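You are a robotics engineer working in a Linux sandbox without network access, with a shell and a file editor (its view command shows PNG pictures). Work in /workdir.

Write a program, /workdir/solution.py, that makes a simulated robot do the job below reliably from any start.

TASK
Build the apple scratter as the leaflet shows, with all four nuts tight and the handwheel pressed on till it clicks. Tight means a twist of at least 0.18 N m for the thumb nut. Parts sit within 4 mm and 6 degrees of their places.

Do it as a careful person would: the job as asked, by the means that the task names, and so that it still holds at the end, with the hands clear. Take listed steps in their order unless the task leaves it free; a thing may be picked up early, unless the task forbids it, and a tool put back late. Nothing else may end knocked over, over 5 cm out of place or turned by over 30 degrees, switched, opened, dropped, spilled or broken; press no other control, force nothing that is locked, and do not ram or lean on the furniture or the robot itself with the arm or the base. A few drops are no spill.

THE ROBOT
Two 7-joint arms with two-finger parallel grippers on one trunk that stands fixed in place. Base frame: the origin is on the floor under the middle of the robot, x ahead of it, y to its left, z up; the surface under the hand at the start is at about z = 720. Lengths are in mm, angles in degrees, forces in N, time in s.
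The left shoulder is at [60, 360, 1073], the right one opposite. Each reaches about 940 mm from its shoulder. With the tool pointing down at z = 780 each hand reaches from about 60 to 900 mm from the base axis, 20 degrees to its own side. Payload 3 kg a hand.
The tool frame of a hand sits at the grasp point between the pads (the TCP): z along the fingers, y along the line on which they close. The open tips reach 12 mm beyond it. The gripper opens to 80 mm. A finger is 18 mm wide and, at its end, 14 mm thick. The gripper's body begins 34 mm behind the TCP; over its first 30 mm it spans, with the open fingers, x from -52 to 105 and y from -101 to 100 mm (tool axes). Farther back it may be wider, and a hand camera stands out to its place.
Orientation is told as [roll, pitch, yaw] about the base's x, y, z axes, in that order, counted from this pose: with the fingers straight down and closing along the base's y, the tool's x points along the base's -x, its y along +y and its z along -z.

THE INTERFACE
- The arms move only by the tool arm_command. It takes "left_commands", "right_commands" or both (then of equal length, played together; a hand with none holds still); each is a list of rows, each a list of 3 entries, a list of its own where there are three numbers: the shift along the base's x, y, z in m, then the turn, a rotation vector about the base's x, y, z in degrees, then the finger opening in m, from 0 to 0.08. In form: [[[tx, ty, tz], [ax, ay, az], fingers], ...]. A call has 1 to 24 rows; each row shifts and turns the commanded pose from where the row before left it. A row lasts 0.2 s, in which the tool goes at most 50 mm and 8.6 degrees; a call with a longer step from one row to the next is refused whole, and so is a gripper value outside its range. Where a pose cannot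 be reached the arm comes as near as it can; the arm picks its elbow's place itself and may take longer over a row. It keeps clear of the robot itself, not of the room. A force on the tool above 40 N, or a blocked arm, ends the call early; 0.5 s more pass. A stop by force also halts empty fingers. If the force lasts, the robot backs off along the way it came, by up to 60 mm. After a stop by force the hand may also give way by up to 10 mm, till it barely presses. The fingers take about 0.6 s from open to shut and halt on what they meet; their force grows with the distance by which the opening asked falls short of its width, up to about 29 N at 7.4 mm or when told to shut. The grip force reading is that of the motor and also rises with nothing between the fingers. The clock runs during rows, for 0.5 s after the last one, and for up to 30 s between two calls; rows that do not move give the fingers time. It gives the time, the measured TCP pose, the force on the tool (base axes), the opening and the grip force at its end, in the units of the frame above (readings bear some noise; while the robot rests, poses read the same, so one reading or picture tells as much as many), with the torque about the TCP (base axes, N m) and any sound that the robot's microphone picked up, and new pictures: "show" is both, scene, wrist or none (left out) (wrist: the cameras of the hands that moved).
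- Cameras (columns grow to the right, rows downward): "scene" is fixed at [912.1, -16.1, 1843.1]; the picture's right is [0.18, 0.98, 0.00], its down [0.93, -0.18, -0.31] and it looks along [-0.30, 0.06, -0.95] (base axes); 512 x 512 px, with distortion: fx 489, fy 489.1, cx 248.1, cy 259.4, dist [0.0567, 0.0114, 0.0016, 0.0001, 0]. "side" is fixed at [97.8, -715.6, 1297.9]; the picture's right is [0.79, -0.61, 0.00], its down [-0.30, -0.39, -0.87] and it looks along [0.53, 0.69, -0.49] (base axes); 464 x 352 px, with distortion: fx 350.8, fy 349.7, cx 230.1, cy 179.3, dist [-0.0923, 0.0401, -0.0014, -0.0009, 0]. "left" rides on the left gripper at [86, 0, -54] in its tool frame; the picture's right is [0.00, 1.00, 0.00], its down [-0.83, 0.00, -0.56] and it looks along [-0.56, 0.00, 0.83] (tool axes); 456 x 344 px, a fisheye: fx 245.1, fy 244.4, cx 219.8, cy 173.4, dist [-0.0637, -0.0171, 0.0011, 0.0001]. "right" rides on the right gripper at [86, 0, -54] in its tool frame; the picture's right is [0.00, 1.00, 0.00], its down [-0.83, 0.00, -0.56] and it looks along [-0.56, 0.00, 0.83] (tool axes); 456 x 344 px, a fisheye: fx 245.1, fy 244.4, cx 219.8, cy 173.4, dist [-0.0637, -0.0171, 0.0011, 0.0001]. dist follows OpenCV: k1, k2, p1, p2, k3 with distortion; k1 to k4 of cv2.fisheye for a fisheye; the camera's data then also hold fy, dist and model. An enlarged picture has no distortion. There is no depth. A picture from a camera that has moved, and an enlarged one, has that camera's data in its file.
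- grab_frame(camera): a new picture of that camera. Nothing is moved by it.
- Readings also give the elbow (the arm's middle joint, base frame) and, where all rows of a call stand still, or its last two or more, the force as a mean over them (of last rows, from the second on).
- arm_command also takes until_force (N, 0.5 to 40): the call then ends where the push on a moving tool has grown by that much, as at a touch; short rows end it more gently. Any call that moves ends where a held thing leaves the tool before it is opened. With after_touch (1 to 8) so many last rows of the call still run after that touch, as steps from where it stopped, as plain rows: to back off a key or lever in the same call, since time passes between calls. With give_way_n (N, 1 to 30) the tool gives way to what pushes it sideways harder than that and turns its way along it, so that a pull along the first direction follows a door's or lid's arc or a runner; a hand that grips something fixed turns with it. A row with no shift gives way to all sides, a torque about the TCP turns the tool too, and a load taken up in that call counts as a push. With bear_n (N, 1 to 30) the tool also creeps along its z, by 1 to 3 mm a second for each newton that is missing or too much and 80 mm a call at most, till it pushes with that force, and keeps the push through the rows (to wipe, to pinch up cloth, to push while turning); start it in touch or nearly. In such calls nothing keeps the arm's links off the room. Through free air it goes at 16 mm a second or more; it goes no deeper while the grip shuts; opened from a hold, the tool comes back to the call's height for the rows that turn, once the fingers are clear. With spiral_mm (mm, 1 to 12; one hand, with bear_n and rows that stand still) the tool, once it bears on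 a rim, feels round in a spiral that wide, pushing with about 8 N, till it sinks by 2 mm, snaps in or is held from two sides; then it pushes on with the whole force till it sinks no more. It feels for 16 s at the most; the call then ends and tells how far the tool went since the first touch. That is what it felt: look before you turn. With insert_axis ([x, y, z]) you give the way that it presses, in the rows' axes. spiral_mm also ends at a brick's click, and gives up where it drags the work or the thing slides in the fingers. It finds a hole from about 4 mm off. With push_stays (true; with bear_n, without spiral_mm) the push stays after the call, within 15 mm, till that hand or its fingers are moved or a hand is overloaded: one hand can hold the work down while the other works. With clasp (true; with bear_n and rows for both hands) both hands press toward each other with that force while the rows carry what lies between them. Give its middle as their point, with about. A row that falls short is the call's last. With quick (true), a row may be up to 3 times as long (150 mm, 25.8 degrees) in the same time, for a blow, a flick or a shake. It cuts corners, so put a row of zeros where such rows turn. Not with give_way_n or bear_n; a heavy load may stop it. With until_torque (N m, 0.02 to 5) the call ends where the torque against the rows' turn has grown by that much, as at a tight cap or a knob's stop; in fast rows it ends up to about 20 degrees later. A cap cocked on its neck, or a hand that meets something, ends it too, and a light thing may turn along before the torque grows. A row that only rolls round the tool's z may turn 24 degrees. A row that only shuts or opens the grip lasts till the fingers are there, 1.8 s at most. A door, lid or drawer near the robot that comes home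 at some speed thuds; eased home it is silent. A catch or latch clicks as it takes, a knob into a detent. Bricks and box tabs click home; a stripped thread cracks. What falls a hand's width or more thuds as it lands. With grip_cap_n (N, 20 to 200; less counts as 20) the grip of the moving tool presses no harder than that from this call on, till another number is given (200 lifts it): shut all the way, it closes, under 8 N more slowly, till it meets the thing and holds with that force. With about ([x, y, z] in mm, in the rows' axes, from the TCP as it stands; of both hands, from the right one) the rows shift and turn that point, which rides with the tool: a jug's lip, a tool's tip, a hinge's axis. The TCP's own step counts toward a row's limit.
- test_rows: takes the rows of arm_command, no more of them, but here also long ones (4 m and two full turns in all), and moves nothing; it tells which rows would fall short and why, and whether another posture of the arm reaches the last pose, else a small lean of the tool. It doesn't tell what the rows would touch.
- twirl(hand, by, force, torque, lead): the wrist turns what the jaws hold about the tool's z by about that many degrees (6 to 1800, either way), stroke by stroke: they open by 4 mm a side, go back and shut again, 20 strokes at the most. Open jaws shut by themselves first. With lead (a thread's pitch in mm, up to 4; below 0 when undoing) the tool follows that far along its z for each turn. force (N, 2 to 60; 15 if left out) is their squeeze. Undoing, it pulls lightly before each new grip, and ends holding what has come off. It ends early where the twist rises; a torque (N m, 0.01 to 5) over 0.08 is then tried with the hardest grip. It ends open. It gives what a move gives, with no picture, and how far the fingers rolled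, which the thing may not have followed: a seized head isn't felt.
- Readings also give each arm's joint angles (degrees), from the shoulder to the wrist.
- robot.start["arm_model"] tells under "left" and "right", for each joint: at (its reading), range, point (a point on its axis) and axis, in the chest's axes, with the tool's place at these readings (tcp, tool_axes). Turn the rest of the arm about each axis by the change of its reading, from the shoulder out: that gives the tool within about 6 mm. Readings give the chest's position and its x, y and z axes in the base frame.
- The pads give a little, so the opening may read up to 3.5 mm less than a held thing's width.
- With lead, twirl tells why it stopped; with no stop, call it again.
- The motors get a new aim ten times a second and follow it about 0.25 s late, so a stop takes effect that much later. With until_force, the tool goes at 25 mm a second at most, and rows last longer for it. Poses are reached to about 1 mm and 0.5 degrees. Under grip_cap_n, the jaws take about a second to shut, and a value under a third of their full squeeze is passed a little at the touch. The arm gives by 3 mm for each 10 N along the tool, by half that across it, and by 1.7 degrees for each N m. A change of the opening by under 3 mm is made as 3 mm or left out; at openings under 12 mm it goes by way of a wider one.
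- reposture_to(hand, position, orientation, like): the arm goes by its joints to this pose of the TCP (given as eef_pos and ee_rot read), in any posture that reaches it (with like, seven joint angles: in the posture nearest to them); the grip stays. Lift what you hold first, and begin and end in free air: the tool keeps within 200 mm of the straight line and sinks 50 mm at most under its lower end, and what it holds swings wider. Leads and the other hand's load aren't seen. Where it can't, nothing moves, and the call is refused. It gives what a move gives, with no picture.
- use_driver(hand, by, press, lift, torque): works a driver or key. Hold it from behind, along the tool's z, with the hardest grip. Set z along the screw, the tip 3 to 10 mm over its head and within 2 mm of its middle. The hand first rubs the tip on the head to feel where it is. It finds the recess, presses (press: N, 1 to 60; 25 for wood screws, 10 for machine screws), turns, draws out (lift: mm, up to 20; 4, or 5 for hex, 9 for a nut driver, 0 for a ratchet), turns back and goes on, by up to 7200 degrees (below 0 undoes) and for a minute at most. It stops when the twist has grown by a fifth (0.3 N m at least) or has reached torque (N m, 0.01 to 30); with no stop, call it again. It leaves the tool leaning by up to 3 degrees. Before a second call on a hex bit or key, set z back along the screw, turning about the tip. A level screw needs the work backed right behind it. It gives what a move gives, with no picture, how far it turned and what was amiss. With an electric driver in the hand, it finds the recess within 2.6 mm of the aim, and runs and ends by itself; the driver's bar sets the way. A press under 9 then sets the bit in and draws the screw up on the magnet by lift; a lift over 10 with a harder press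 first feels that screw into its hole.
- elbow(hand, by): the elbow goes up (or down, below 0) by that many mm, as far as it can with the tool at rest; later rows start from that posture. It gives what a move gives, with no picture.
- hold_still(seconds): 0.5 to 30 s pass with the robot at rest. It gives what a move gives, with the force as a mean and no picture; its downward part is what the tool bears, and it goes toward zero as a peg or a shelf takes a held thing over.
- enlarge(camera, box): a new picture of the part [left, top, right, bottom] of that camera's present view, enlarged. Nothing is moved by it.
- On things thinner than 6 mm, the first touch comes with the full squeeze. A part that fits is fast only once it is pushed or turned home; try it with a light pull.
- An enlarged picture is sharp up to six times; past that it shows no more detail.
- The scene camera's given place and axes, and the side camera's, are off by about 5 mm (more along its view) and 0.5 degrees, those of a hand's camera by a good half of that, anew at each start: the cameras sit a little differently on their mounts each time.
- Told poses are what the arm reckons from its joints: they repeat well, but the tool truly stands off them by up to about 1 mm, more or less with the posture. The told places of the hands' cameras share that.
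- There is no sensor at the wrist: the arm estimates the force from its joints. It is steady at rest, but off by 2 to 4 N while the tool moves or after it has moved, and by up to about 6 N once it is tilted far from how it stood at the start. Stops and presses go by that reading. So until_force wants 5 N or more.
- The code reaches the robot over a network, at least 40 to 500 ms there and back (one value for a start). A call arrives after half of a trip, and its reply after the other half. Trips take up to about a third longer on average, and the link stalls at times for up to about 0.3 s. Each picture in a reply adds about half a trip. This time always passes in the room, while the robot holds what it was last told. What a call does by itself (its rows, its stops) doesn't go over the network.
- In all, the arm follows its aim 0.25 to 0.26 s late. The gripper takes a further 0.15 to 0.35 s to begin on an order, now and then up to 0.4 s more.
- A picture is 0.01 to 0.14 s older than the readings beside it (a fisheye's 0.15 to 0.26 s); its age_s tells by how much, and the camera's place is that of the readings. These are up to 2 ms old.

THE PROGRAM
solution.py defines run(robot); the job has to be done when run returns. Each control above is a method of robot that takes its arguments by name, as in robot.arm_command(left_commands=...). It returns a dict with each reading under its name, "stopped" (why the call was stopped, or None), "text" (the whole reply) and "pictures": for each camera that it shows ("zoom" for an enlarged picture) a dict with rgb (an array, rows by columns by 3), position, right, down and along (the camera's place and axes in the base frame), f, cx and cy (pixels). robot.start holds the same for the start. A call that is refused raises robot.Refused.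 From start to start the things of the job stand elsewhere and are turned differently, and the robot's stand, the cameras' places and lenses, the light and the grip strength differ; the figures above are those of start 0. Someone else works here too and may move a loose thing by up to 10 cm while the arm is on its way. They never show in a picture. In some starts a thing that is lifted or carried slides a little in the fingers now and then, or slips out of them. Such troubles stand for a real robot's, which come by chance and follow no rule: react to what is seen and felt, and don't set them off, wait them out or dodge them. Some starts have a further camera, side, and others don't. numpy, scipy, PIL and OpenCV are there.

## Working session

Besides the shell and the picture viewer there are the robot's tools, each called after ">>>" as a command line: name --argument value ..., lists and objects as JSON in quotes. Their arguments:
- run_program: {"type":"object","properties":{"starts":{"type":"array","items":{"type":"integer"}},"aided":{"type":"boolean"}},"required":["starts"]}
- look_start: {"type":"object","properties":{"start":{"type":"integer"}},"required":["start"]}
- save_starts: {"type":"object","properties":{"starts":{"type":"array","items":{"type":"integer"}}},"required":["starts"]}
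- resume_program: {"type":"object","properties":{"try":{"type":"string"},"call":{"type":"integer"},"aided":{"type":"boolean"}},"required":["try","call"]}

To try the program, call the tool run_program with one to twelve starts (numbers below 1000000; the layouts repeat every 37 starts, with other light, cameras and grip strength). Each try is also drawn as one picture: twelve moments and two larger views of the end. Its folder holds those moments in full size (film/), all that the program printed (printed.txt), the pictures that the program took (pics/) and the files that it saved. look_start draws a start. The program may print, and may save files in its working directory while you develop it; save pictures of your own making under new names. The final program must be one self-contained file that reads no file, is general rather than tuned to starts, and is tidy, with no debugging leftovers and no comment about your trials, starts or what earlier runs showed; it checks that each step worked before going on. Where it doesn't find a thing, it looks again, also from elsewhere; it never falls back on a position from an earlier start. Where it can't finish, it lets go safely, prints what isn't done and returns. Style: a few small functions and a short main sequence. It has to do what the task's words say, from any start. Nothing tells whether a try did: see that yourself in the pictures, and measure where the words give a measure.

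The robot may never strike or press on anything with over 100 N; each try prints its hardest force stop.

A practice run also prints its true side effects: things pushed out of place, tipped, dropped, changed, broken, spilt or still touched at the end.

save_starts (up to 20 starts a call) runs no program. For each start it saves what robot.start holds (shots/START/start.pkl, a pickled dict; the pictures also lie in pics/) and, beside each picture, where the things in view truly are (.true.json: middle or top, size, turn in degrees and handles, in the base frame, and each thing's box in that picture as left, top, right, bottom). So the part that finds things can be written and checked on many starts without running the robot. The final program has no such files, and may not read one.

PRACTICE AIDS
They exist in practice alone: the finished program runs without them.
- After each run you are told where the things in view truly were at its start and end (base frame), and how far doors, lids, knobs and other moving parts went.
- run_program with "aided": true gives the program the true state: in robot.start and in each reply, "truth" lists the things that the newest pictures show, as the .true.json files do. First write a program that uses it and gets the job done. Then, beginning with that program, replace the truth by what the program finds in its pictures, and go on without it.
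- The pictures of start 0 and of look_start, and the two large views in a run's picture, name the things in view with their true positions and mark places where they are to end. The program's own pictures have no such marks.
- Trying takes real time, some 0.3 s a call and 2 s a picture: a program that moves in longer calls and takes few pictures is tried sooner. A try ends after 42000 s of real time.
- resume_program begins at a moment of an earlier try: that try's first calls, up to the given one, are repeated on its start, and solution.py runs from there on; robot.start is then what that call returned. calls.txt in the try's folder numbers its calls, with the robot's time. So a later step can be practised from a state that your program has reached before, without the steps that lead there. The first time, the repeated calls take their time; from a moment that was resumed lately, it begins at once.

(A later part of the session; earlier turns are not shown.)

```bash
cd /workdir; cat dev/a_geo.py dev/b_shape.py dev/c_parts.py
```

```text
"""Builds the apple scratter of the leaflet. Lengths are in mm, angles in degrees, poses are 4 x 4 matrices."""
import collections
import contextlib
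import functools
import itertools

import cv2
import numpy as np
from scipy.ndimage import grey_closing, maximum_filter1d
from scipy.spatial import ConvexHull, cKDTree
from scipy.spatial.transform import Rotation

TABLE = 720.0
HANDS = ('left', 'right')
EX, EY, EZ = np.eye(3)


class Trouble(Exception):
    """A step did not work."""


# ---------------------------------------------------------------- poses

def pose(x=0, y=0, z=0, roll=0, pitch=0, yaw=0):
    m = np.eye(4)
    m[:3, :3] = Rotation.from_euler('xyz', [roll, pitch, yaw], degrees=True).as_matrix()
    m[:3, 3] = x, y, z
    return m


def inv(m):
    return np.linalg.inv(m)


def carry(m, points):
    return np.asarray(points, float) @ m[:3, :3].T + m[:3, 3]


def unit(v):
    return v / np.sqrt((v * v).sum(-1, keepdims=True) + 1e-24)


def cross(a, b):
    return np.array([a[1] * b[2] - a[2] * b[1], a[2] * b[0] - a[0] * b[2], a[0] * b[1] - a[1] * b[0]])


def angle(a, b, axis):
    """The turn about the axis from one direction to the other."""
    return np.degrees(np.arctan2(cross(a, b) @ axis, a @ b))


def nudge(step):
    """The pose that shifts by step[:3] and turns by the rotation vector step[3:]."""
    m = pose(*step[:3])
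    m[:3, :3] = Rotation.from_rotvec(step[3:], degrees=True).as_matrix()
    return m


def as_step(m):
    return np.r_[m[:3, 3], Rotation.from_matrix(m[:3, :3]).as_rotvec(degrees=True)]


def heading(m):
    return np.degrees(np.arctan2(m[1, 0], m[0, 0]))


def tilt(m):
    return np.degrees(np.arccos(np.clip(m[2, 2], -1, 1)))


def raised(m, height):
    return pose(z=height) @ m


DOWN = pose(pitch=180)
MOUNT = pose(86.3, 0, -54.5, pitch=-34.23) @ pose(yaw=90)


# ---------------------------------------------------------------- shapes

class Shape:
    """Convex solids, and rows of edge points: place, direction, the normals of both faces, radius of the rounding."""

    def __init__(self, bevel=0.6, spacing=3.0):
        self.bevel, self.spacing = bevel, spacing
        self.hulls, self.rows, self.marks = [], [], []

    def along(self, a, b):
        n = max(1, round(np.linalg.norm(b - a) / self.spacing))
        return a + np.outer((np.arange(n) + 0.5) / n, b - a)

    @staticmethod
    def edge(points, direction, face_a, face_b, radius):
        columns = [np.broadcast_to(v, points.shape) for v in (points, direction, face_a, face_b)]
        return np.column_stack(columns + [np.full(len(points), radius)])

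    def solid(self, corners, edges=True):
        hull = ConvexHull(corners)
        self.hulls.append(hull)
        for i, j in itertools.combinations(range(len(hull.simplices)), 2) if edges else ():
            ends = np.intersect1d(hull.simplices[i], hull.simplices[j])
            a, b = hull.equations[[i, j], :3]
            if len(ends) == 2 and a @ b < 0.9:
                p, q = hull.points[ends]
                self.rows.append(self.edge(self.along(p, q), unit(q - p), a, b, self.bevel))
        return self

    def box(self, x, y, z, mirror='', edges=True):
        corners = np.array(list(itertools.product(x, y, z)), float)
        for sx, sy in itertools.product((1, -1)[:1 + ('x' in mirror)], (1, -1)[:1 + ('y' in mirror)]):
            self.solid(corners * [sx, sy, 1], edges)
        return self

    def ring(self, centre, axis, radius, side=1):
        """The rim of a round face that looks along axis; with side -1, of a hole in such a face."""
        u = unit(np.cross(axis, EY + 0.3 * EX))
        a = np.linspace(0, 2 * np.pi, max(24, round(2 * np.pi * radius / self.spacing)), endpoint=False)
        out = np.outer(np.cos(a), u) + np.outer(np.sin(a), np.cross(axis, u))
        return self.edge(centre + radius * out, np.cross(axis, out), axis, side * out, self.bevel)

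    def rod(self, a, b, radius):
        a, b = np.array(a, float), np.array(b, float)
        axis = unit(b - a)
        rim = self.ring(a, -axis, radius)
        corners = rim[np.linspace(0, len(rim), 12, endpoint=False).astype(int), :3]
        self.solid(np.vstack([corners, corners + b - a]), edges=False)
        self.rows += [rim, self.ring(b, axis, radius)]
        self.marks += [self.edge(self.along(a, b), side * axis, 0, 0, radius) for side in (1, -1)]
        return self

    def turned(self, profile):
        """The round edges of a (radius, z) profile that runs up the outside and back down the inside."""
        profile = np.array(profile, float)
        normals = unit(np.diff(profile, axis=0)) @ [[0, -1], [1, 0]]
        for (radius, z), a, b in zip(profile[1:], normals, normals[1:]):
            rim = self.ring(z * EZ, EZ, radius)
            out = rim[:, 9:12]
            self.marks.append(self.edge(rim[:, :3], rim[:, 3:6], a[0] * out + a[1] * EZ, b[0] * out + b[1] * EZ, 0))
        return self

    def holes(self, places, z, radius):
        self.marks += [self.ring(np.array([x, y, z]), EZ, radius, -1) for x, y in places]
        return self

    def done(self):
        """Drops the edge points that lie buried or on a seam, and turns those in a nook outward."""
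        planes = [np.unique(h.equations.round(5), axis=0) for h in self.hulls]
        most = max(map(len, planes))
        self.planes = np.array([np.vstack([p] + [p[:1]] * (most - len(p))) for p in planes], np.float32)
        self.corners = np.vstack([h.points for h in self.hulls])
        self.cover = ConvexHull(self.corners).equations
        self.centre = (self.corners.min(0) + self.corners.max(0)) / 2
        self.size = np.linalg.norm(self.corners - self.centre, axis=1).max()
        rows = np.vstack(self.rows + [np.zeros((0, 13))])
        p, a, b = rows[:, :3], rows[:, 6:9], rows[:, 9:12]
        over_a, over_b, over_both = (self.distance(p + 0.4 * d) < 0 for d in (a - b, b - a, a + b))
        nook = over_both & (over_a ^ over_b)
        a[nook & over_a] *= -1
        b[nook & over_b] *= -1
        rows[nook, 12] = 0
        self.rows = np.vstack([rows[nook | ~(over_a | over_b | over_both)]] + self.marks)
        return self

    def skin(self):
        """Points on the outer faces, on a lattice that includes the solids' edges."""
        spacing, found = max(5, self.size / 20), []
        for hull in self.hulls:
            for face in np.unique(hull.equations.round(4), axis=0):
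                corners = hull.points[np.abs(hull.points @ face[:3] + face[3]) < 0.05]
                u = unit(corners[1] - corners[0])
                axes = np.array([u, np.cross(face[:3], u)])
                flat = (corners - corners[0]) @ axes.T
                lines = [np.linspace(a, b, 2 + int((b - a) / spacing)) for a, b in zip(flat.min(0), flat.max(0))]
                points = np.vstack([corners, corners[0] + np.array(list(itertools.product(*lines))) @ axes])
                points = points[(points @ hull.equations[:, :3].T + hull.equations[:, 3]).max(1) < 0.05]
                found.append(points[self.distance(points + 0.3 * face[:3]) > 0.1])
        found = np.vstack(found)
        return found[np.unique((found / 3).round(), axis=0, return_index=True)[1]]

    def levels(self, points):
        return self.planes[..., :3] @ np.float32(points).T + self.planes[..., 3:]

    def distance(self, points):
        """How far the points lie outside the shape, at least; below zero inside it."""
        return self.levels(points).max(1).min(0)

    def blocks(self, points, eye):
        """Which of the lines from the points to the eye pass through the shape."""
        way = eye - points
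        t = np.clip(((self.centre - points) * way).sum(1) / (way * way).sum(1), 0, 1)
        near = np.linalg.norm(points + t[:, None] * way - self.centre, axis=1) < self.size
        rate = self.planes[..., :3] @ np.float32(way[near]).T + 1e-6
        t = -self.levels(points[near]) / rate
        near[near] = (np.where(rate < 0, t, 0).max(1).clip(0) < np.where(rate > 0, t, 1).min(1).clip(None, 1)).any(0)
        return near


# ---------------------------------------------------------------- the parts (origin: middle of the underside)

RODS = [(x, y) for x in (60, -60) for y in (80, -80)]
ROD_TOP = 161.0


def base_shape():
    s = Shape(0.8, 4).box((-82, 82), (-105, 105), (2, 15))
    s.box((44, 82), (-105, 105), (15, 20), 'x').box((-44, 44), (64, 105), (15, 20), 'y')
    s.bevel, s.spacing = 1.0, 2.5
    for x, y in RODS:
        s.rod((x, y, 20), (x, y, ROD_TOP), 3.95)
    return s.done()


def dish_shape():
    s = Shape(1.0).box((-41, 41), (-61, 61), (0, 3), edges=False)
    s.box((40, 42.5), (-56, 56), (3, 30), 'x', edges=False).box((-36, 36), (60, 62.5), (3, 30), 'y', edges=False)
    for sign, (out, along, half, length) in itertools.product((1, -1), ((EX, EY, 42.5, 54), (EY, EX, 62.5, 34))):
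        for inset, z, side, up in ((0, 30, 1, 1), (2.8, 30, -1, 1), (1.2, 0, 1, -1)):
            middle = sign * (half - inset) * out + z * EZ
            line = s.along(middle - length * along, middle + length * along)
            s.marks.append(s.edge(line, along, up * EZ, side * sign * out, 1.0))
    return s.done()


def cheek_shape():
    s = Shape().box((-10, 10), (-95, 95), (0, 41.5)).box((-10, 10), (-33.5, 33.5), (41.5, 78.5))
    s.box((-10, 10), (13, 33.5), (78.5, 100), 'y').box((-5.5, 10), (33.5, 42.5), (41.5, 100), 'y')
    return s.box((-10, 10), (42.5, 95), (41.5, 100), 'y').holes([(0, 80), (0, -80)], 100, 4.5).done()


def bush_shape():
    s = Shape(0.8, 1.2).box((-10.5, 10.5), (-12.2, 12.2), (4.5, 14)).box((-10.5, 10.5), (5.5, 12.2), (14, 26), 'y')
    return s.box((10.5, 13), (-16, 16), (0, 14), 'x').box((10.5, 13), (5.5, 16), (14, 26), 'xy').done()


def board_shape():
    return Shape(0.6, 2.5).box((-53.5, 53.5), (-4, 4), (0, 59)).box((-48.5, 48.5), (-4, 4), (59, 80)).done()


def drum_shape():
    """The origin lies on the axle, in the middle of the barrel."""
    s = Shape(0.6, 2.5)
    for a, b, radius in ((-78, -46, 4.9), (-46, 46, 27), (46, 80.5, 4.9), (80.5, 89.5, 9), (89.5, 110, 4.9)):
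        s.rod((a, 0, 0), (b, 0, 0), radius)
    return s.done()


def rail_shape():
    return Shape(0.7).box((-10, 10), (-95, 95), (0, 22)).holes([(0, 80), (0, -80)], 22, 4.5).done()


def hopper_shape():
    s = Shape(0.6, 4).box((-71, 71), (-95, 95), (0, 8)).holes(RODS, 8, 4.7)
    levels = ((45, 36.5, 8), (63.5, 38.2, 62))
    for side in (1, -1):
        s.solid([(end * x, side * (y - wall), z) for end in (1, -1) for wall in (0, 5.2) for x, y, z in levels])
        s.solid([(side * (x - wall), end * (y - 5.2), z) for end in (1, -1) for wall in (0, 5.2) for x, y, z in levels])
    return s.done()


def nut_shape():
    return Shape(0.3, 1.5).rod((0, 0, 0), (0, 0, 9), 9.4).rod((0, 0, 9), (0, 0, 22), 13.2).holes([(0, 0)], 22, 4.2).done()


def wheel_shape():
    s = Shape(1.5, 2).rod((0, 0, 0), (0, 0, 26.8), 13).rod((49.5, 0, 30), (49.5, 0, 51), 8)
    s.rows.clear()
    s.turned([(13, 0), (13, 26.8), (11.8, 28), (5.4, 28), (5.4, 0)])
    s.turned([(55, 0), (58, 3), (58, 9), (55, 12), (48, 12), (48, 0), (55, 0)])
    for a in range(0, 360, 72):
        s.solid(carry(pose(yaw=a), list(itertools.product((13, 47.5), (-3.7, 3.7), (2, 10)))))
    for a in range(0, 360, 24):
        s.solid([carry(pose(yaw=a + k), (r, 0, z)) for k in (0, 24) for r in (49.3, 55) for z in (0, 12)], edges=False)
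    return s.done()


def leaflet_shape():
    """The leaning sheet and the room under it; the origin lies in the middle of its foot."""
    s = Shape(0.5, 8).box((0, 16), (-211, 211), (0, 4), edges=False)
    s.solid([(x, y, z) for y in (-211, 211) for x, z in ((0, 4), (160, 4), (160, 243))], edges=False)
    slope = unit(np.array([160.0, 0, 240]))
    face, (a, b) = np.cross(slope, EY), np.array([(0, -211, 4.5), (0, 211, 4.5)])
    s.marks.append(s.edge(s.along(a, b), EY, face, -slope, 0.5))
    s.marks += [s.edge(s.along(foot, foot + 270 * slope), slope, face, out, 0.5) for foot, out in ((a, -EY), (b, EY))]
    return s.done()


SHAPES = dict(base=base_shape(), dish=dish_shape(), cheek=cheek_shape(), bush=bush_shape(), board=board_shape(),
              drum=drum_shape(), rail=rail_shape(), hopper=hopper_shape(), nut=nut_shape(), wheel=wheel_shape(),
              leaflet=leaflet_shape(),
              rack=Shape().box((-70, 70), (-15, 15), (-8, 14)).done(),
              cradle=Shape().box((-75, 75), (-31, 31), (-38, -28)).box((49, 69), (-22, 22), (-28, 7), 'x').done())


def lowered(shape, where):
    """The pose shifted so that the shape rests on the level zero, with its middle over the origin."""
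    return pose(*-carry(where, shape.centre)[:2], -carry(where, shape.corners)[:, 2].min()) @ where


def lying(kind, *angles):
    return lowered(SHAPES[kind], pose(0, 0, 0, *angles))


def settled(shape, where):
    """The pose in which the shape comes to rest when it is let go a little tilted."""
    up = max([*where[:3, :3].T, *-where[:3, :3].T], key=lambda axis: axis[2])
    level = nudge(np.r_[0, 0, 0, unit(cross(up, EZ)) * np.degrees(np.arccos(min(1, up[2])))]) @ where
    return pose(*carry(where, shape.centre)[:2], carry(where, shape.corners)[:, 2].min()) @ lowered(shape, level)


def hand_shapes(grow):
    """A finger, from its pad outward, and the gripper's body with the camera; grown by so much all round."""
    finger = Shape().box((-9 - grow, 9 + grow), (-grow, 13.5 + grow), (-10, 12 + grow / 3), edges=False)
    finger.solid([(x, y, z) for x in (-11 - grow, 11 + grow)
                  for z, inner, outer in ((-10, 8, 14), (-26, 9, 25), (-36, 9, 25))
                  for y in (inner - grow, outer + grow)], edges=False)
    body = Shape().solid([(side * (x + grow), y, z) for side in (1, -1) for y in (-101, 101)
                          for x, z in ((18, -34.5 + grow), (24, -60), (31, -135))], edges=False)
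    if not grow:
        body.box((-55, 0), (-16, 16), (-135, -48), edges=False).box((0, 80), (-7, 7), (-135, -75), edges=False)
        body.box((73, 110), (-13, 13), (-135, -50), edges=False)
    return finger.done(), body.done()


HAND, HAND_OUTLINE = hand_shapes(0), hand_shapes(3)


@functools.lru_cache(64)
def gripper(gap, shapes=HAND):
    finger, body = shapes
    return [(finger, pose(y=gap / 2)), (finger, pose(y=-gap / 2, yaw=180)), (body, np.eye(4))]
```

```bash
cd /workdir; cat dev/d_edge.py dev/e_find.py
```

```text
# ---------------------------------------------------------------- fitting shapes to pictures

class Item:
    """Shapes fixed in one frame whose pose is fitted; spread tells how far its six freedoms may go from the guess."""

    def __init__(self, members, where, spread):
        self.members, self.pose, self.guess = members, where.copy(), where.copy()
        self.spread = np.array(spread, float)
        self.match = self.seen = 0.0

    @property
    def bodies(self):
        return [(shape, self.pose @ at) for shape, at in self.members]

    @property
    def where(self):
        return self.bodies[0][1]


def single(kind, where, spread):
    """One part, in a level frame at its middle."""
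    frame = pose(*carry(where, SHAPES[kind].centre))
    return Item([(SHAPES[kind], inv(frame) @ where)], frame, spread)


class View:
    """A picture with its lens, and the camera's pose corrected by the mount's error."""

    def __init__(self, picture, mount_error=None, gap=None):
        self.lens = {k: v for k, v in picture.items() if k != 'rgb'}
        self.rgb = cv2.GaussianBlur(np.float32(picture['rgb']), (0, 0), 0.7)
        self.told = np.eye(4)
        self.told[:3] = np.column_stack([picture[k] for k in ('right', 'down', 'along', 'position')])
        self.told[:3, :3] = Rotation.from_matrix(self.told[:3, :3]).as_matrix()
        self.mount_error = mount_error or Item([], np.eye(4), np.zeros(6))
        self.tool, self.shares = self.told @ inv(MOUNT), None
        self.own = [] if gap is None else [(shape, self.tool @ at) for shape, at in gripper(gap, HAND_OUTLINE)]

    @property
    def pose(self):
        return self.told @ self.mount_error.pose

    def project(self, points):
        x, y, z = np.moveaxis(carry(inv(self.pose), points), -1, 0)
        lens, z_ahead = self.lens, np.maximum(z, 1e-3)
        if lens.get('model') == 'fisheye':
            r = np.hypot(x, y) + 1e-9
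            angle = np.minimum(np.arctan2(r, z), 1.4)
            bent = angle * np.polyval(np.r_[lens['dist'][::-1], 1], angle ** 2)
            a, b = bent * x / r, bent * y / r
        else:
            a, b = np.clip(x / z_ahead, -3, 3), np.clip(y / z_ahead, -3, 3)
            if 'dist' in lens:
                k1, k2, p1, p2, k3 = lens['dist']
                r2 = a * a + b * b
                g = 1 + r2 * (k1 + r2 * (k2 + r2 * k3))
                a, b = a * g + 2 * p1 * a * b + p2 * (r2 + 2 * a * a), b * g + p1 * (r2 + 2 * b * b) + 2 * p2 * a * b
        return np.float32(np.stack([lens['f'] * a + lens['cx'], lens.get('fy', lens['f']) * b + lens['cy']], -1))

    def shows(self, points, margin=3):
        pixels = self.project(points)
        inside = ((pixels > margin) & (pixels < np.array(self.rgb.shape[1::-1]) - 1 - margin)).all(-1)
        ahead = unit(points - self.pose[:3, 3]) @ self.pose[:3, 2]
        return inside & (ahead > 0.55)

    def clear(self, points, bodies):
        """Which points are in the picture with none of the bodies in front of them."""
        good = self.shows(points)
        for shape, where in self.own + list(bodies):
            back = inv(where)
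            good[good] = ~shape.blocks(carry(back, points[good]), carry(back, self.pose[:3, 3]))
        return good

    def sample(self, points, image=None):
        """The picture's values at a two-dimensional array of points."""
        pixels = self.project(points)
        return cv2.remap(self.rgb if image is None else image, pixels[..., 0], pixels[..., 1], cv2.INTER_LINEAR,
                         borderMode=cv2.BORDER_REPLICATE)


def outline(view, shape, where, bodies):
    """The shape's edge points that the view shows, their directions and the directions across them."""
    rows = shape.rows
    p, t, a, b, radius = rows[:, :3], rows[:, 3:6], rows[:, 6:9], rows[:, 9:12], rows[:, 12:]
    sight = unit(carry(inv(where), view.pose[:3, 3]) - p)
    across = np.cross(t, sight)
    steep = np.linalg.norm(across, axis=1) > 0.25
    across = unit(across) * np.where((across * (a + b)).sum(1) < 0, -1, 1)[:, None]
    facing = np.sort([(a * sight).sum(1), (b * sight).sum(1)], axis=0)
    crease = facing[0] > 0
    out = np.where(crease[:, None], unit(a + b), across)
    p = p + radius * (out - a - b)
    keep = steep & ((facing[1] > 0.05) & ~(crease & (facing[0] < 0.12)) | ~a.any(1))
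    keep[keep] = view.clear(carry(where, (p + (0.25 + 0.6 * radius * a.any(1)[:, None]) * out)[keep]), bodies)
    turn = where[:3, :3].T
    return carry(where, p[keep]), t[keep] @ turn, across[keep] @ turn


class Edges:
    """The edges that a picture shows across each point of an item's outline, within reach."""

    def __init__(self, view, item, bodies, reach):
        self.view, self.item = view, item
        self.points, along, self.across = map(np.vstack, zip(*(outline(view, *b, bodies) for b in item.bodies)))
        self.count = len(self.points)
        if not self.count:
            return
        self.pixel = np.median(np.linalg.norm(self.points - view.pose[:3, 3], axis=1)) / view.lens['f']
        self.pixel = max(self.pixel, 0.2)
        self.step = 0.6 * self.pixel
        half = int(reach / self.step) + 6
        self.offsets = np.arange(-half, half + 1) * self.step
        line = self.points[:, None] + self.offsets[:, None] * self.across[:, None]
        colour = sum(view.sample(line + k * self.pixel * along[:, None]) for k in (-1.5, 0, 1.5)) / 3
        slope = cv2.Sobel(cv2.GaussianBlur(colour, (7, 1), 1.0), cv2.CV_32F, 1, 0, ksize=1)
        slope = np.sqrt((slope ** 2).sum(2) + 3 * slope.var(2) * 3)
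        left, mid, right = slope[:, :-2], slope[:, 1:-1], slope[:, 2:]
        contrast = (mid / (cv2.blur(colour.mean(2), (9, 1))[:, 1:-1] + 30)) ** 2
        self.strength = np.where((mid > left) & (mid >= right), contrast / (contrast + 0.05 ** 2), 0)
        self.strength[:, :2] = self.strength[:, -2:] = 0
        shift = 0.5 * (right - left) / np.maximum(2 * mid - left - right, 1e-6)
        self.places = self.offsets[1:-1] + shift.clip(-0.5, 0.5) * self.step

    def rates(self, frame):
        """How fast each point moves across its edge as the given frame is nudged."""
        p, m = carry(inv(frame), self.points), self.across @ frame[:3, :3]
        return np.c_[m, np.radians(np.cross(p, m))]

    def nearest(self, offsets, width):
        """For each point the best edge near the given offset, and how good it is."""
        worth = self.strength * np.exp(-0.5 * ((self.places - offsets[:, None]) / width) ** 2)
        index = np.arange(self.count), worth.argmax(1)
        return self.places[index], worth[index]

    def agreement(self, steps, width):
        """How well the outline would lie on edges after each of these steps of the item."""
        reach = int(2.5 * width / self.step) + 1
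        soft = np.max([np.roll(self.strength, k, 1) * np.exp(-0.5 * (k * self.step / width) ** 2)
                       for k in range(-reach, reach + 1)], axis=0)
        soft -= soft.mean(1, keepdims=True)
        soft[:, [0, -1]] = 0
        some = np.arange(0, self.count, 1 + self.count // 250)
        index = np.float32(self.rates(self.item.pose)[some] / self.step) @ np.float32(steps.T) + soft.shape[1] / 2
        index = index.astype(np.int32).clip(0, soft.shape[1] - 1)
        return np.take_along_axis(soft[some], index, 1).mean(0) * self.count


def gather(views, items, others, reach):
    bodies = [b for item in items for b in item.bodies] + list(others)
    found = (Edges(view, item, bodies, reach) for view in views for item in items)
    return [e for e in found if e.count]


def search(views, item, others, ranges, grain=0.7):
    """Moves the item to the best pose on a grid that spans ranges (mm and degrees) around it."""
    arm = np.r_[1, 1, 1, [np.radians(max(shape.size for shape, _ in item.members))] * 3]
    axes = [np.linspace(-r, r, 1 + 2 * int(np.ceil(r * k / grain))) for r, k in zip(ranges, arm)]
    steps = np.stack(np.meshgrid(*axes), -1).reshape(-1, 6)
    sets = gather(views, [item], others, np.linalg.norm(ranges * arm) + 1)
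    if sets:
        score = sum(e.agreement(steps, max(0.7 * grain, e.pixel)) for e in sets)
        item.pose = item.pose @ nudge(steps[score.argmax()])


def refine(views, items, others=(), mounts=(), rounds=(1.0, 0.5)):
    """Fits the items' poses, and the given mounts' errors, so that the outlines lie on the pictures' edges."""
    unknown = list(items) + list(mounts)
    sets = []
    for width in rounds:
        sets = gather(views, items, others, 3 * width + 0.5)
        rates = [np.hstack([e.rates(u.pose) if u is e.item else
                            -e.rates(e.view.pose) if u is e.view.mount_error else np.zeros((e.count, 6))
                            for u in unknown]) for e in sets]
        firm = np.concatenate([1 / (u.spread + 1e-3) ** 2 for u in unknown])
        home = np.concatenate([as_step(inv(u.pose) @ u.guess) for u in unknown])
        step = np.zeros(len(firm))
        for narrow in (1, 1, 0.8, 0.7, 0.6, 0.6):
            matrix, vector = np.diag(firm), firm * home
            for e, rate in zip(sets, rates):
                place, worth = e.nearest(rate @ step, max(width * narrow, 0.9 * e.pixel))
                weighted = rate.T * worth / (0.5 + 1.5 * e.pixel) ** 2
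                matrix, vector = matrix + weighted @ rate, vector + weighted @ place
            step = np.linalg.solve(matrix, vector)
        for u, part in zip(unknown, step.reshape(-1, 6)):
            u.pose = u.pose @ nudge(part)
    for item in items:
        worth = [e.nearest(rate @ step, max(0.4, e.pixel))[1] for e, rate in zip(sets, rates) if e.item is item]
        item.seen = sum(map(len, worth)) / sum(len(shape.rows) for shape, _ in item.members)
        item.match = np.concatenate(worth).mean() if worth else 0.0


# ---------------------------------------------------------------- finding things

# A colour is told against the table's, in logarithms: brightness, redness, yellowness; and how far each may stray.
COLOURS = dict(table=((0.05, 0, -0.015), (0.28, 0.016, 0.035)), walnut=((-0.68, 0.155, -0.01), (0.22, 0.03, 0.09)),
               white=((0.22, -0.015, -0.18), (0.3, 0.02, 0.045)), oak=((-0.4, 0.11, 0.22), (0.25, 0.035, 0.11)),
               bronze=((-0.74, -0.06, 0.66), (0.35, 0.08, 0.22)), lime=((0.1, -0.08, 0.11), (0.2, 0.02, 0.055)),
               beech=((0.1, 0.02, 0.1), (0.22, 0.018, 0.045)), green=((-0.55, -0.42, 0.03), (0.28, 0.09, 0.04)),
               black=((-1.1, 0.015, -0.14), (0.25, 0.03, 0.08)), red=((-0.73, 0.65, -0.08), (0.25, 0.15, 0.1)))

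# rest: the pose on the table; level: the height of the slice that is sought; period: the turn after which that
# slice looks the same; turns: those that only the edges tell apart.
Look = collections.namedtuple('Look', 'colour rest level period turns')
LOOKS = dict(base=Look('walnut', pose(), 14, 180, [0]), leaflet=Look('white', pose(), 3, 1, [0]),
             hopper=Look('green', pose(), 7, 180, [0]), cheek=Look('oak', pose(), 98, 180, [0, 180]),
             dish=Look('white', pose(), 2, 180, [0]), board=Look('lime', pose(z=8), 86, 180, [0]),
             drum=Look('beech', pose(z=38), 44, 180, [*range(-36, 37, 9), *range(144, 217, 9)]),
             rail=Look('green', pose(), 20, 180, [0]), wheel=Look('red', pose(), 7, 72, range(0, 360, 72)),
             bush=Look('bronze', pose(), 12, 1, range(0, 180, 15)), nut=Look('black', pose(), 20, 1, [0]))
# The turns of the other poses in which a part may come to rest.
FALLEN = dict(cheek=[(-90, -90), (-90, 90), (90,), (-90,)], board=[(0,), (90,), (0, 90)], drum=[(0,)],
              rail=[(-90, -90), (90,)], bush=[(0, -90), (90, 0, -90), (180, 0, -90)], nut=[(0, -90), (0, 180)])
CELL = 3.0
BENCH = np.stack(np.meshgrid(np.arange(200, 1120, CELL), np.arange(-720, 720, CELL), indexing='ij'), -1)
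IN_REACH = (np.hypot(BENCH[..., 0] - 60, np.abs(BENCH[..., 1]) - 360) < 925) | (BENCH[..., 0] < 980) & (abs(BENCH[..., 1]) < 360)
STANDS = dict(board='rack', drum='cradle')
FLAT = (3, 3, 0.3, 0, 0, 3)
SURE = 0.45
Guess = collections.namedtuple('Guess', 'score place look')


class Part:
    def __init__(self, kind, where):
        self.kind, self.pose, self.shape = kind, where, SHAPES[kind]

    @property
    def body(self):
        return self.shape, self.pose


def on_bench(places, height):
    return np.dstack([places, np.full(places.shape[:2], TABLE + height)])


def colour_shares(view):
    """For each colour, a picture of how likely each pixel is to have it."""
    ground = on_bench(BENCH[30:200:4, 60:-60:4], 0)
    table = np.median(view.sample(ground)[view.shows(ground)], axis=0)
    logs = np.log(view.rgb + 6) - np.log(table + 6)
    tones = logs @ np.float32([[1 / 3, 1, 0], [1 / 3, -1.5, 1], [1 / 3, 0.5, -1]])
    odds = {name: (1 + (((tones - np.float32(mean)) / np.float32(stray)) ** 2).sum(2) / 8) ** -5 / np.prod(stray)
            for name, (mean, stray) in COLOURS.items()}
    return {name: np.float32(value / (sum(odds.values()) + 0.5)) for name, value in odds.items()}


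def trust(view, points):
    """How good a look the view has at the points: best from close by and from straight above."""
    way = view.pose[:3, 3] - points
    return view.shows(points) * unit(way)[..., 2].clip(0) ** 4 / np.linalg.norm(way, axis=-1)


def colour_map(views, colour, height):
    """How surely each place of the bench has the colour at that height, in all views together."""
    points = on_bench(BENCH, height)
    total, weights = np.zeros(BENCH.shape[:2]), np.full(BENCH.shape[:2], 2e-5)
    for view in views:
        if view.shares is None:
            view.shares = colour_shares(view)
        free = np.ones(view.rgb.shape[:2], np.float32)
        for shape, where in view.own[:2]:
            cv2.fillConvexPoly(free, cv2.convexHull(np.int32(view.project(carry(where, shape.corners)))), 0)
        share, free = np.moveaxis(view.sample(points, np.dstack([view.shares[colour], free])), -1, 0)
        weight = free * trust(view, points)
        total, weights = total + weight * share, weights + weight
    return np.float32(total / weights)


def all_looks(kind):
    """How the part looks when upright, and in each of its other rests."""
    shape, upright = SHAPES[kind], LOOKS[kind]
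    period, turns = (1, range(0, 360, 20)) if shape.size < 30 else (180, upright.turns if kind == 'drum' else [0, 180])
    rests = [lying(kind, *angles) for angles in FALLEN.get(kind, ())]
    return [upright] + [Look(upright.colour, rest, 0.7 * carry(rest, shape.corners)[:, 2].max(), period, turns) for rest in rests]


def candidates(kind, look, views, known, support=0, region=True):
    """The places where the slice of such a part fits the colours, best first; the part may stand on a support."""
    shape, seen = SHAPES[kind], colour_map(views, look.colour, support + look.level)
    half = np.linalg.norm(carry(look.rest, shape.corners)[:, :2], axis=1).max() // CELL + 5
    line = np.arange(-half, half + 1) * CELL
    patch = np.stack(np.meshgrid(line, line, look.level, indexing='ij'), -1).reshape(-1, 3)
    yaws, scores = np.arange(0, look.period, min(5, 400 / shape.size)), []
    for yaw in yaws:
        gap = shape.distance(carry(inv(pose(yaw=yaw) @ look.rest), patch)).reshape(len(line), -1)
        inside, around = gap < 0, (gap > 2) & (gap < 11)
        stencil = np.float32(inside / inside.sum() - 0.8 * around / around.sum())
        scores.append(cv2.filter2D(seen, -1, stencil, borderType=cv2.BORDER_CONSTANT))
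    best, turns = np.max(scores, 0) * (IN_REACH & region), yaws[np.argmax(scores, 0)]
    while best.max() > 0.12:
        index = np.unravel_index(best.argmax(), best.shape)
        place = pose(*BENCH[index], TABLE + support, yaw=turns[index])
        if not any(overlap(Part(kind, place @ look.rest), other) for other in known):
            yield Guess(best[index], place, look)
        best[np.linalg.norm(BENCH - BENCH[index], axis=-1) < max(20, 0.25 * shape.size)] = 0


def overlap(part, other):
    """Whether the part would lie within the other; it may lie in a stand, and between the rods of the base."""
    core = part.shape.centre + 0.5 * (part.shape.corners - part.shape.centre)
    points = carry(inv(other.pose) @ part.pose, np.vstack([core, part.shape.centre]))
    if other.kind == 'base':
        return (other.shape.distance(points) < 0).mean() > 0.15
    inside = (points @ other.shape.cover[:, :3].T + other.shape.cover[:, 3]).max(1) < 0
    return inside.mean() > 0.15 and STANDS.get(part.kind) != other.kind


def fit_turned(views, kind, guess, others, height=0):
    """Fits the part in each turn that the colours leave open, and returns the fit that lies best on the edges."""
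    ranges = np.array([7, 7, height, 0, 0, min(8, 500 / SHAPES[kind].size) * (guess.look.period * len(guess.look.turns) > 1)])
    items = [single(kind, guess.place @ pose(yaw=turn) @ guess.look.rest, (3, 3, 0.3 + height / 3, 0, 0, 3))
             for turn in guess.look.turns]
    for item in items:
        search(views, item, others, ranges, 1.0 + height / 16)
        item.guess = item.pose
        refine(views, [item], others, rounds=(1.5, 1.0, 0.6))
    return max(items, key=lambda item: item.match)


def find(kind, count, views, known):
    """Up to so many upright parts of the kind, other than the known things."""
    found, others = [], [part.body for part in known]
    guesses = list(itertools.islice(candidates(kind, LOOKS[kind], views, known), count + 2))
    for guess in guesses[:count] + [guess for guess in guesses[count:] if guess.score > 0.75 * guesses[count - 1].score]:
        middle = carry(guess.place @ guess.look.rest, [SHAPES[kind].centre])
        nearest = sorted(views, key=lambda view: -(trust(view, middle) * (0.2 + view.clear(middle, others)))[0])[:4]
        item = fit_turned(nearest, kind, guess, others)
        found.append((guess.score * item.match, Part(kind, item.where)))
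    parts = []
    for worth, part in sorted(found, key=lambda entry: -entry[0]):
        if worth > 0.1 and not any(overlap(part, other) for other in parts):
            parts.append(part)
    return parts[:count]
```

```bash
cd /workdir; cat dev/f_arm.py dev/h_route.py dev/j_main.py
```

```text
# ---------------------------------------------------------------- the arms

Posture = collections.namedtuple('Posture', 'wrist elbow inward joints')


def split(tool):
    """A tool pose as its place, its lean from straight down (a level rotation vector) and its yaw."""
    axis = cross(-EZ, tool[:3, 2])
    lean = unit(axis) * np.degrees(np.arccos(np.clip(-tool[2, 2], -1, 1)))
    return np.r_[tool[:3, 3], lean[:2], heading(inv(nudge(np.r_[0, 0, 0, lean])) @ tool @ DOWN)]


def join(v):
    return nudge(np.r_[v[:5], 0]) @ pose(yaw=v[5]) @ DOWN


class Link:
    """The robot and its latest readings."""

    def __init__(self, robot):
        self.robot, self.readings, self.sounds = robot, dict(robot.start), ''

    def call(self, name, **arguments):
        reply = getattr(self.robot, name)(**arguments)
        self.readings.update(reply)
        self.sounds += str(reply.get('heard') or '')
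        return reply


class Arm:
    def __init__(self, link, name):
        self.link, self.name = link, name
        self.side = 1 if name == 'left' else -1
        model = link.robot.start['arm_model'][name]
        self.shoulder = np.add(model['point'][0], link.robot.start['chest position'])
        self.lens = link.robot.start['pictures'][name]
        self.mount_error = Item([], np.eye(4), (3, 3, 3, 0.4, 0.4, 0.4))
        self.opening, self.shifts, self.failed = 80.0, [], []
        self.load, self.way = None, EZ

    def read(self, what):
        return self.link.readings[f'{self.name}_{what}']

    @property
    def tool(self):
        return pose(*self.read('eef_pos'), *self.read('ee_rot')) @ DOWN

    def posture(self, tool):
        """Where the wrist and the elbow would be with the elbow up, and the joint angles for that."""
        axis = tool[:3, 2]
        hub = tool[:3, 3] - 207 * axis
        forearm, across = unit(hub - self.shoulder - 200 * EZ), unit(cross(EZ, hub - self.shoulder))
        for _ in range(4):
            back, plain = forearm @ axis * axis - forearm, cross(across, axis)
            back = unit((-back if back @ plain < 0 and forearm @ axis > 0.9 else back) + 0.01 * plain)
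            wrist = hub + 88 * back
            span, way = np.linalg.norm(wrist - self.shoulder), unit(wrist - self.shoulder)
            out, across = min(327, (span ** 2 + 327 ** 2 - 393 ** 2) / (2 * span)), unit(cross(EZ, way))
            elbow = self.shoulder + out * way + np.sqrt(max(0, 327 ** 2 - out ** 2)) * cross(way, across)
            forearm = unit(wrist - elbow + 0.214 * cross(across, wrist - elbow))
        hinge, upper = cross(axis, back), angle(EZ, elbow - self.shoulder, across) - 14.6
        return Posture(wrist, elbow, -self.side * hinge, np.array([
            -self.side * self.bearing(wrist), upper, 0, angle(EZ, forearm, across) % 360 - upper,
            -self.side * angle(across, hinge, forearm), angle(forearm, axis, hinge),
            (self.side * angle(tool[:3, 0], back, axis) + 225) % 360 - 225]))

    def bearing(self, point):
        return np.degrees(np.arctan2(*(point[:2] - self.shoulder[:2])[::-1]))

    def over(self, tool, height):
        """The pose raised to at least that height, and shifted where the wrist would be too near or too far."""
        tool = raised(tool, max(0, height - tool[2, 3]))
        *out, up = self.posture(tool).wrist - self.shoulder
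        radius = np.linalg.norm(out)
        return pose(*(np.clip(radius, 270, np.sqrt(712 ** 2 - up ** 2)) / radius - 1) * np.array(out)) @ tool

    def straighten(self):
        """Brings the elbow back over the arm; it drifts aside as the tool is led about."""
        for _ in range(3):
            like = self.posture(self.tool).joints
            if abs(self.read('joint angles')[2]) < 8:
                return
            with contextlib.suppress(self.link.robot.Refused):
                self.link.call('reposture_to', hand=self.name, position=self.read('eef_pos'),
                               orientation=self.read('ee_rot'), like=like.tolist())

    def wound(self, tool):
        """The tool's pose split up, with the yaw counted within the last joint's range."""
        v = split(tool)
        near = self.bearing(v) + self.side * self.posture(tool).joints[6]
        v[5] = near + (v[5] - near + 180) % 360 - 180
        return v

    def path(self, start, goal, pace=40.0, via=None):
        """Steps from one pose to the other; the tool turns evenly, and may go round by a place on the bench."""
        a, b = self.wound(start), self.wound(goal)
        corner = (a + b) / 2
        corner[:2] = corner[:2] if via is None else via
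        first, second = np.linalg.norm(corner[:3] - a[:3]) + 1e-6, np.linalg.norm(b[:3] - corner[:3]) + 1e-6
        share = first / (first + second)
        corner[3:] = a[3:] + share * (b - a)[3:]
        turn = np.linalg.norm(b[3:5] - a[3:5]) + abs(b[5] - a[5])
        n = int(np.ceil(max((first + second) / pace, turn / 8, 1) - 1e-3))
        shares = np.arange(1, n + 1) / n if n < 3 else np.r_[(np.arange(n) + 0.5) / n, 1]
        return [join(v) for v in np.transpose([np.interp(shares, (0, share, 1), ends) for ends in zip(a, corner, b)])]

    def rows(self, poses):
        poses = [self.tool] + list(poses)
        return [[((b[:3, 3] - a[:3, 3]) / 1000).tolist(), as_step(b @ inv(a))[3:].tolist(), self.opening / 1000]
                for a, b in zip(poses, poses[1:])]

    def send(self, poses, **options):
        """Runs through the poses; tells why the arm stopped early, if it did."""
        rows = self.rows(poses)
        for first in range(0, len(rows), 24):
            reply = self.link.call('arm_command', **{self.name + '_commands': rows[first:first + 24]}, **options)
            if reply['stopped']:
                return reply['stopped']
        return None

    def go(self, *goals, pace=40.0, rest=1, **options):
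        poses = [self.tool]
        for goal in goals:
            poses += self.path(poses[-1], goal, pace)
        return self.send(poses[1:] + poses[-1:] * rest, **options)

    def off(self, goal):
        return np.abs(as_step(inv(goal) @ self.tool)).max()

    def must_go(self, *goals, within=4, **options):
        for route in (goals, goals[-1:]):
            stopped = self.go(*route, **options)
            if stopped:
                raise Trouble(f'the {self.name} hand was stopped: {stopped}')
            if self.off(goals[-1]) < within:
                return
        raise Trouble(f'the {self.name} hand falls short')

    def reaches(self, *goals):
        reply = self.link.call('test_rows', **{self.name + '_commands': self.rows(goals)})
        return 'every row is in reach' in reply['text']

    def settle(self, goal, within=0.35, tries=4):
        """Brings the tool to the goal closely; a fading shake frees the joints from their friction."""
        for _ in range(tries):
            error = as_step(inv(goal) @ self.tool)
            if np.abs(error[:3]).max() < within and np.abs(error[3:]).max() < 0.6 * within:
                return
            shake = [goal @ nudge(k * np.array([1.2, 1.2, 0, 0.4, 0.4, 0.7])) for k in (1, -0.75, 0.5, -0.3, 0.15, 0, 0)]
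            if self.send(self.path(self.tool, goal, 10) + shake):
                break
        if self.off(goal) > 1.5:
            raise Trouble(f'the {self.name} hand falls short')

    def fingers(self, opening, **options):
        self.opening = opening
        self.send([self.tool] * 3, **options)
        return self.read('finger_gap')

    def view(self, picture):
        """The told places of camera and tool differ by a steady shift, which is taken off the camera's."""
        self.shifts.append(View(picture).tool[:3, 3] - self.tool[:3, 3])
        place = picture['position'] - np.median(self.shifts, axis=0)
        return View({**picture, 'position': place}, self.mount_error, self.read('finger_gap'))

    def look(self, points=None):
        """A picture of the hand's camera; enlarged around the points, if they leave room for that."""
        if points is None:
            return self.view(self.link.call('grab_frame', camera=self.name)['pictures'][self.name])
        camera = self.tool @ MOUNT
        wide = View({**self.lens, **dict(zip(('right', 'down', 'along', 'position'), camera[:3].T))}, self.mount_error)
        pixels, size = wide.project(points), np.array(wide.rgb.shape[1::-1])
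        low, high = pixels.min(0).clip(0, size), pixels.max(0).clip(0, size)
        half = max((high - low).max() / 2 + 6, 38)
        if half > size[1] / 2:
            return self.look()
        middle = np.clip((low + high) / 2, half, size - half)
        box = np.r_[middle - half, middle + half].astype(int).tolist()
        return self.view(self.link.call('enlarge', camera=self.name, box=box)['pictures']['zoom'])


# ---------------------------------------------------------------- ways across the bench

def cells(points):
    return tuple(((points[:, :2] - BENCH[0, 0]) / CELL).round().astype(int).clip(0, np.array(BENCH.shape[:2]) - 1).T)


def relief(points, reach, floor):
    """For each place of the bench, the height of the highest point within reach of it."""
    heights = np.full(BENCH.shape[:2], floor, np.float32)
    np.maximum.at(heights, cells(points), points[:, 2])
    return cv2.dilate(heights, cv2.getStructuringElement(cv2.MORPH_ELLIPSE, (2 * round(reach / CELL) + 1,) * 2))


def thinned(points, spacing=14):
    return points[np.unique((points / spacing).round(), axis=0, return_index=True)[1]]


class Router:
    """Finds ways on which a load stays low, and over bare table where it can, so that a slip does little harm."""

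    def __init__(self, arm, bench):
        points, load = cloud(bench.things()), arm.load
        self.arm, self.pace = arm, 20 if load else 40
        self.near, self.far = (relief(points, reach, TABLE + (0 if load else 100)) for reach in (24, 80))
        self.load = thinned(carry(load.grip, load.shape.skin)) if load else np.zeros((1, 3))
        self.bulk = np.vstack([self.load] + [thinned(carry(at, shape.skin)) for shape, at in gripper(80)])

    def least_height(self, tool):
        """The height of the tool at which the load, the hand and the arm pass over everything."""
        bulk = carry(tool, self.bulk)
        axes = np.vstack([np.linspace(a, b, 4) for a, b, _ in limbs(tool, self.arm.posture(tool))])
        return tool[2, 3] + max((self.near[cells(bulk)] + 24 - bulk[:, 2]).max(), (self.far[cells(axes)] + 75 - axes[:, 2]).max())

    def route(self, start, via, goal):
        """The risk of the way by that place, and its poses."""
        line = self.arm.path(start, goal, self.pace, via)
        poses = [start] + [self.arm.over(tool, 0) for tool in line[:-1]] + [goal]
        heights = maximum_filter1d([self.least_height(tool) for tool in poses], 3, mode='nearest')
        heights = grey_closing(np.r_[start[2, 3], heights, goal[2, 3]], 7, mode='nearest')
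        heights[1], heights[-2] = heights[:2].max(), heights[-2:].max()
        poses = [raised(tool, height - tool[2, 3]) for tool, height in zip(poses, heights[1:])]
        loads = [carry(tool, self.load) for tool in poses]
        risks = [40 + load[:, 2].min() - TABLE + 4 * min(120, self.near[cells(load)].max() - TABLE) for load in loads]
        steps = np.abs(np.diff(heights)) / self.pace
        return risks @ (1 + (steps[:-1] + steps[1:]) / 2), poses

    def best(self, start, goal):
        a, b = start[:2, 3], goal[:2, 3]
        vias = [via for via in VIAS if self.arm.load and self.arm.side * via[1] > -200
                and np.linalg.norm(via - self.arm.shoulder[:2]) < 780
                and np.linalg.norm(via - a) + np.linalg.norm(via - b) < np.linalg.norm(a - b) + 260]
        return min((self.route(start, via, goal) for via in [(a + b) / 2] + vias), key=lambda option: option[0])[1]


VIAS = np.array(list(itertools.product(range(330, 800, 65), range(-520, 521, 65))), float)


def travel(arm, bench, goal):
    """Takes the hand to the goal, which it comes down to from above."""
    router = Router(arm, bench)
    poses = router.best(arm.tool, goal)
    for first in range(0, len(poses), 14):
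        arm.must_go(*poses[first:first + 14], within=60, pace=router.pace, rest=0)
        arm.straighten()
    arm.must_go(goal, pace=router.pace, rest=3)


# ---------------------------------------------------------------- the job

def carry_out(arms, bench, move):
    arm, kind = alone(arms, move.arm), move.part.kind
    pick(bench, move)
    if move.seat is None:
        return lay_down(arm, bench, move.goal)
    insert(arm, bench, move.seat)
    if kind == 'nut':
        start_nut(arm, bench, move.seat)
    elif kind == 'wheel':
        press_wheel(arms, arm, bench)
        leave(arm)
    else:
        leave(arm)
        confirm(arm, bench, kind, move.seat)
    bench.built.append((kind, move.seat))


def build(arms, bench):
    for _ in range(3 * len(STEPS)):
        if bench.thread is not None:
            tighten(arms, bench)
        elif len(bench.built) < len(STEPS):
            carry_out(arms, bench, next_move(arms, bench))


def put_back(arm, bench):
    """Puts what the hand still holds back where it came from, or else down where it is."""
    try:
        check_grip(arm)
        withdraw(arm, 0)
        lay_down(arm, bench, arm.load.home)
    finally:
        if arm.load:
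            arm.go(raised(arm.tool, TABLE - arm.tool[2, 3]), pace=5, until_force=8)
            release(arm)


def clear_hands(arms, bench):
    for arm in sorted(arms, key=lambda arm: arm.load is not None):
        with contextlib.suppress(Trouble, arm.link.robot.Refused):
            if arm.load:
                put_back(arm, bench)
        with contextlib.suppress(Trouble, arm.link.robot.Refused):
            park(arm)


def run(robot):
    link, bench = Link(robot), None
    arms, done, stalls = [Arm(link, name) for name in HANDS], 0, 0
    while done < len(STEPS) and stalls < 7:
        try:
            if bench:
                survey(arms, bench, stalls)
            bench = bench or first_survey(arms)
            build(arms, bench)
        except (Trouble, robot.Refused) as trouble:
            print('Trouble:', trouble)
        clear_hands(arms, bench)
        stalls += 1
        if bench and bench.thread is not None:
            bench.built.pop()
            bench.thread = None
        if bench and len(bench.built) > done:
            done, stalls = len(bench.built), 0
    print('Not done: ' + ', '.join(STEPS[done:]) if STEPS[done:] else 'The scratter is built.')
```

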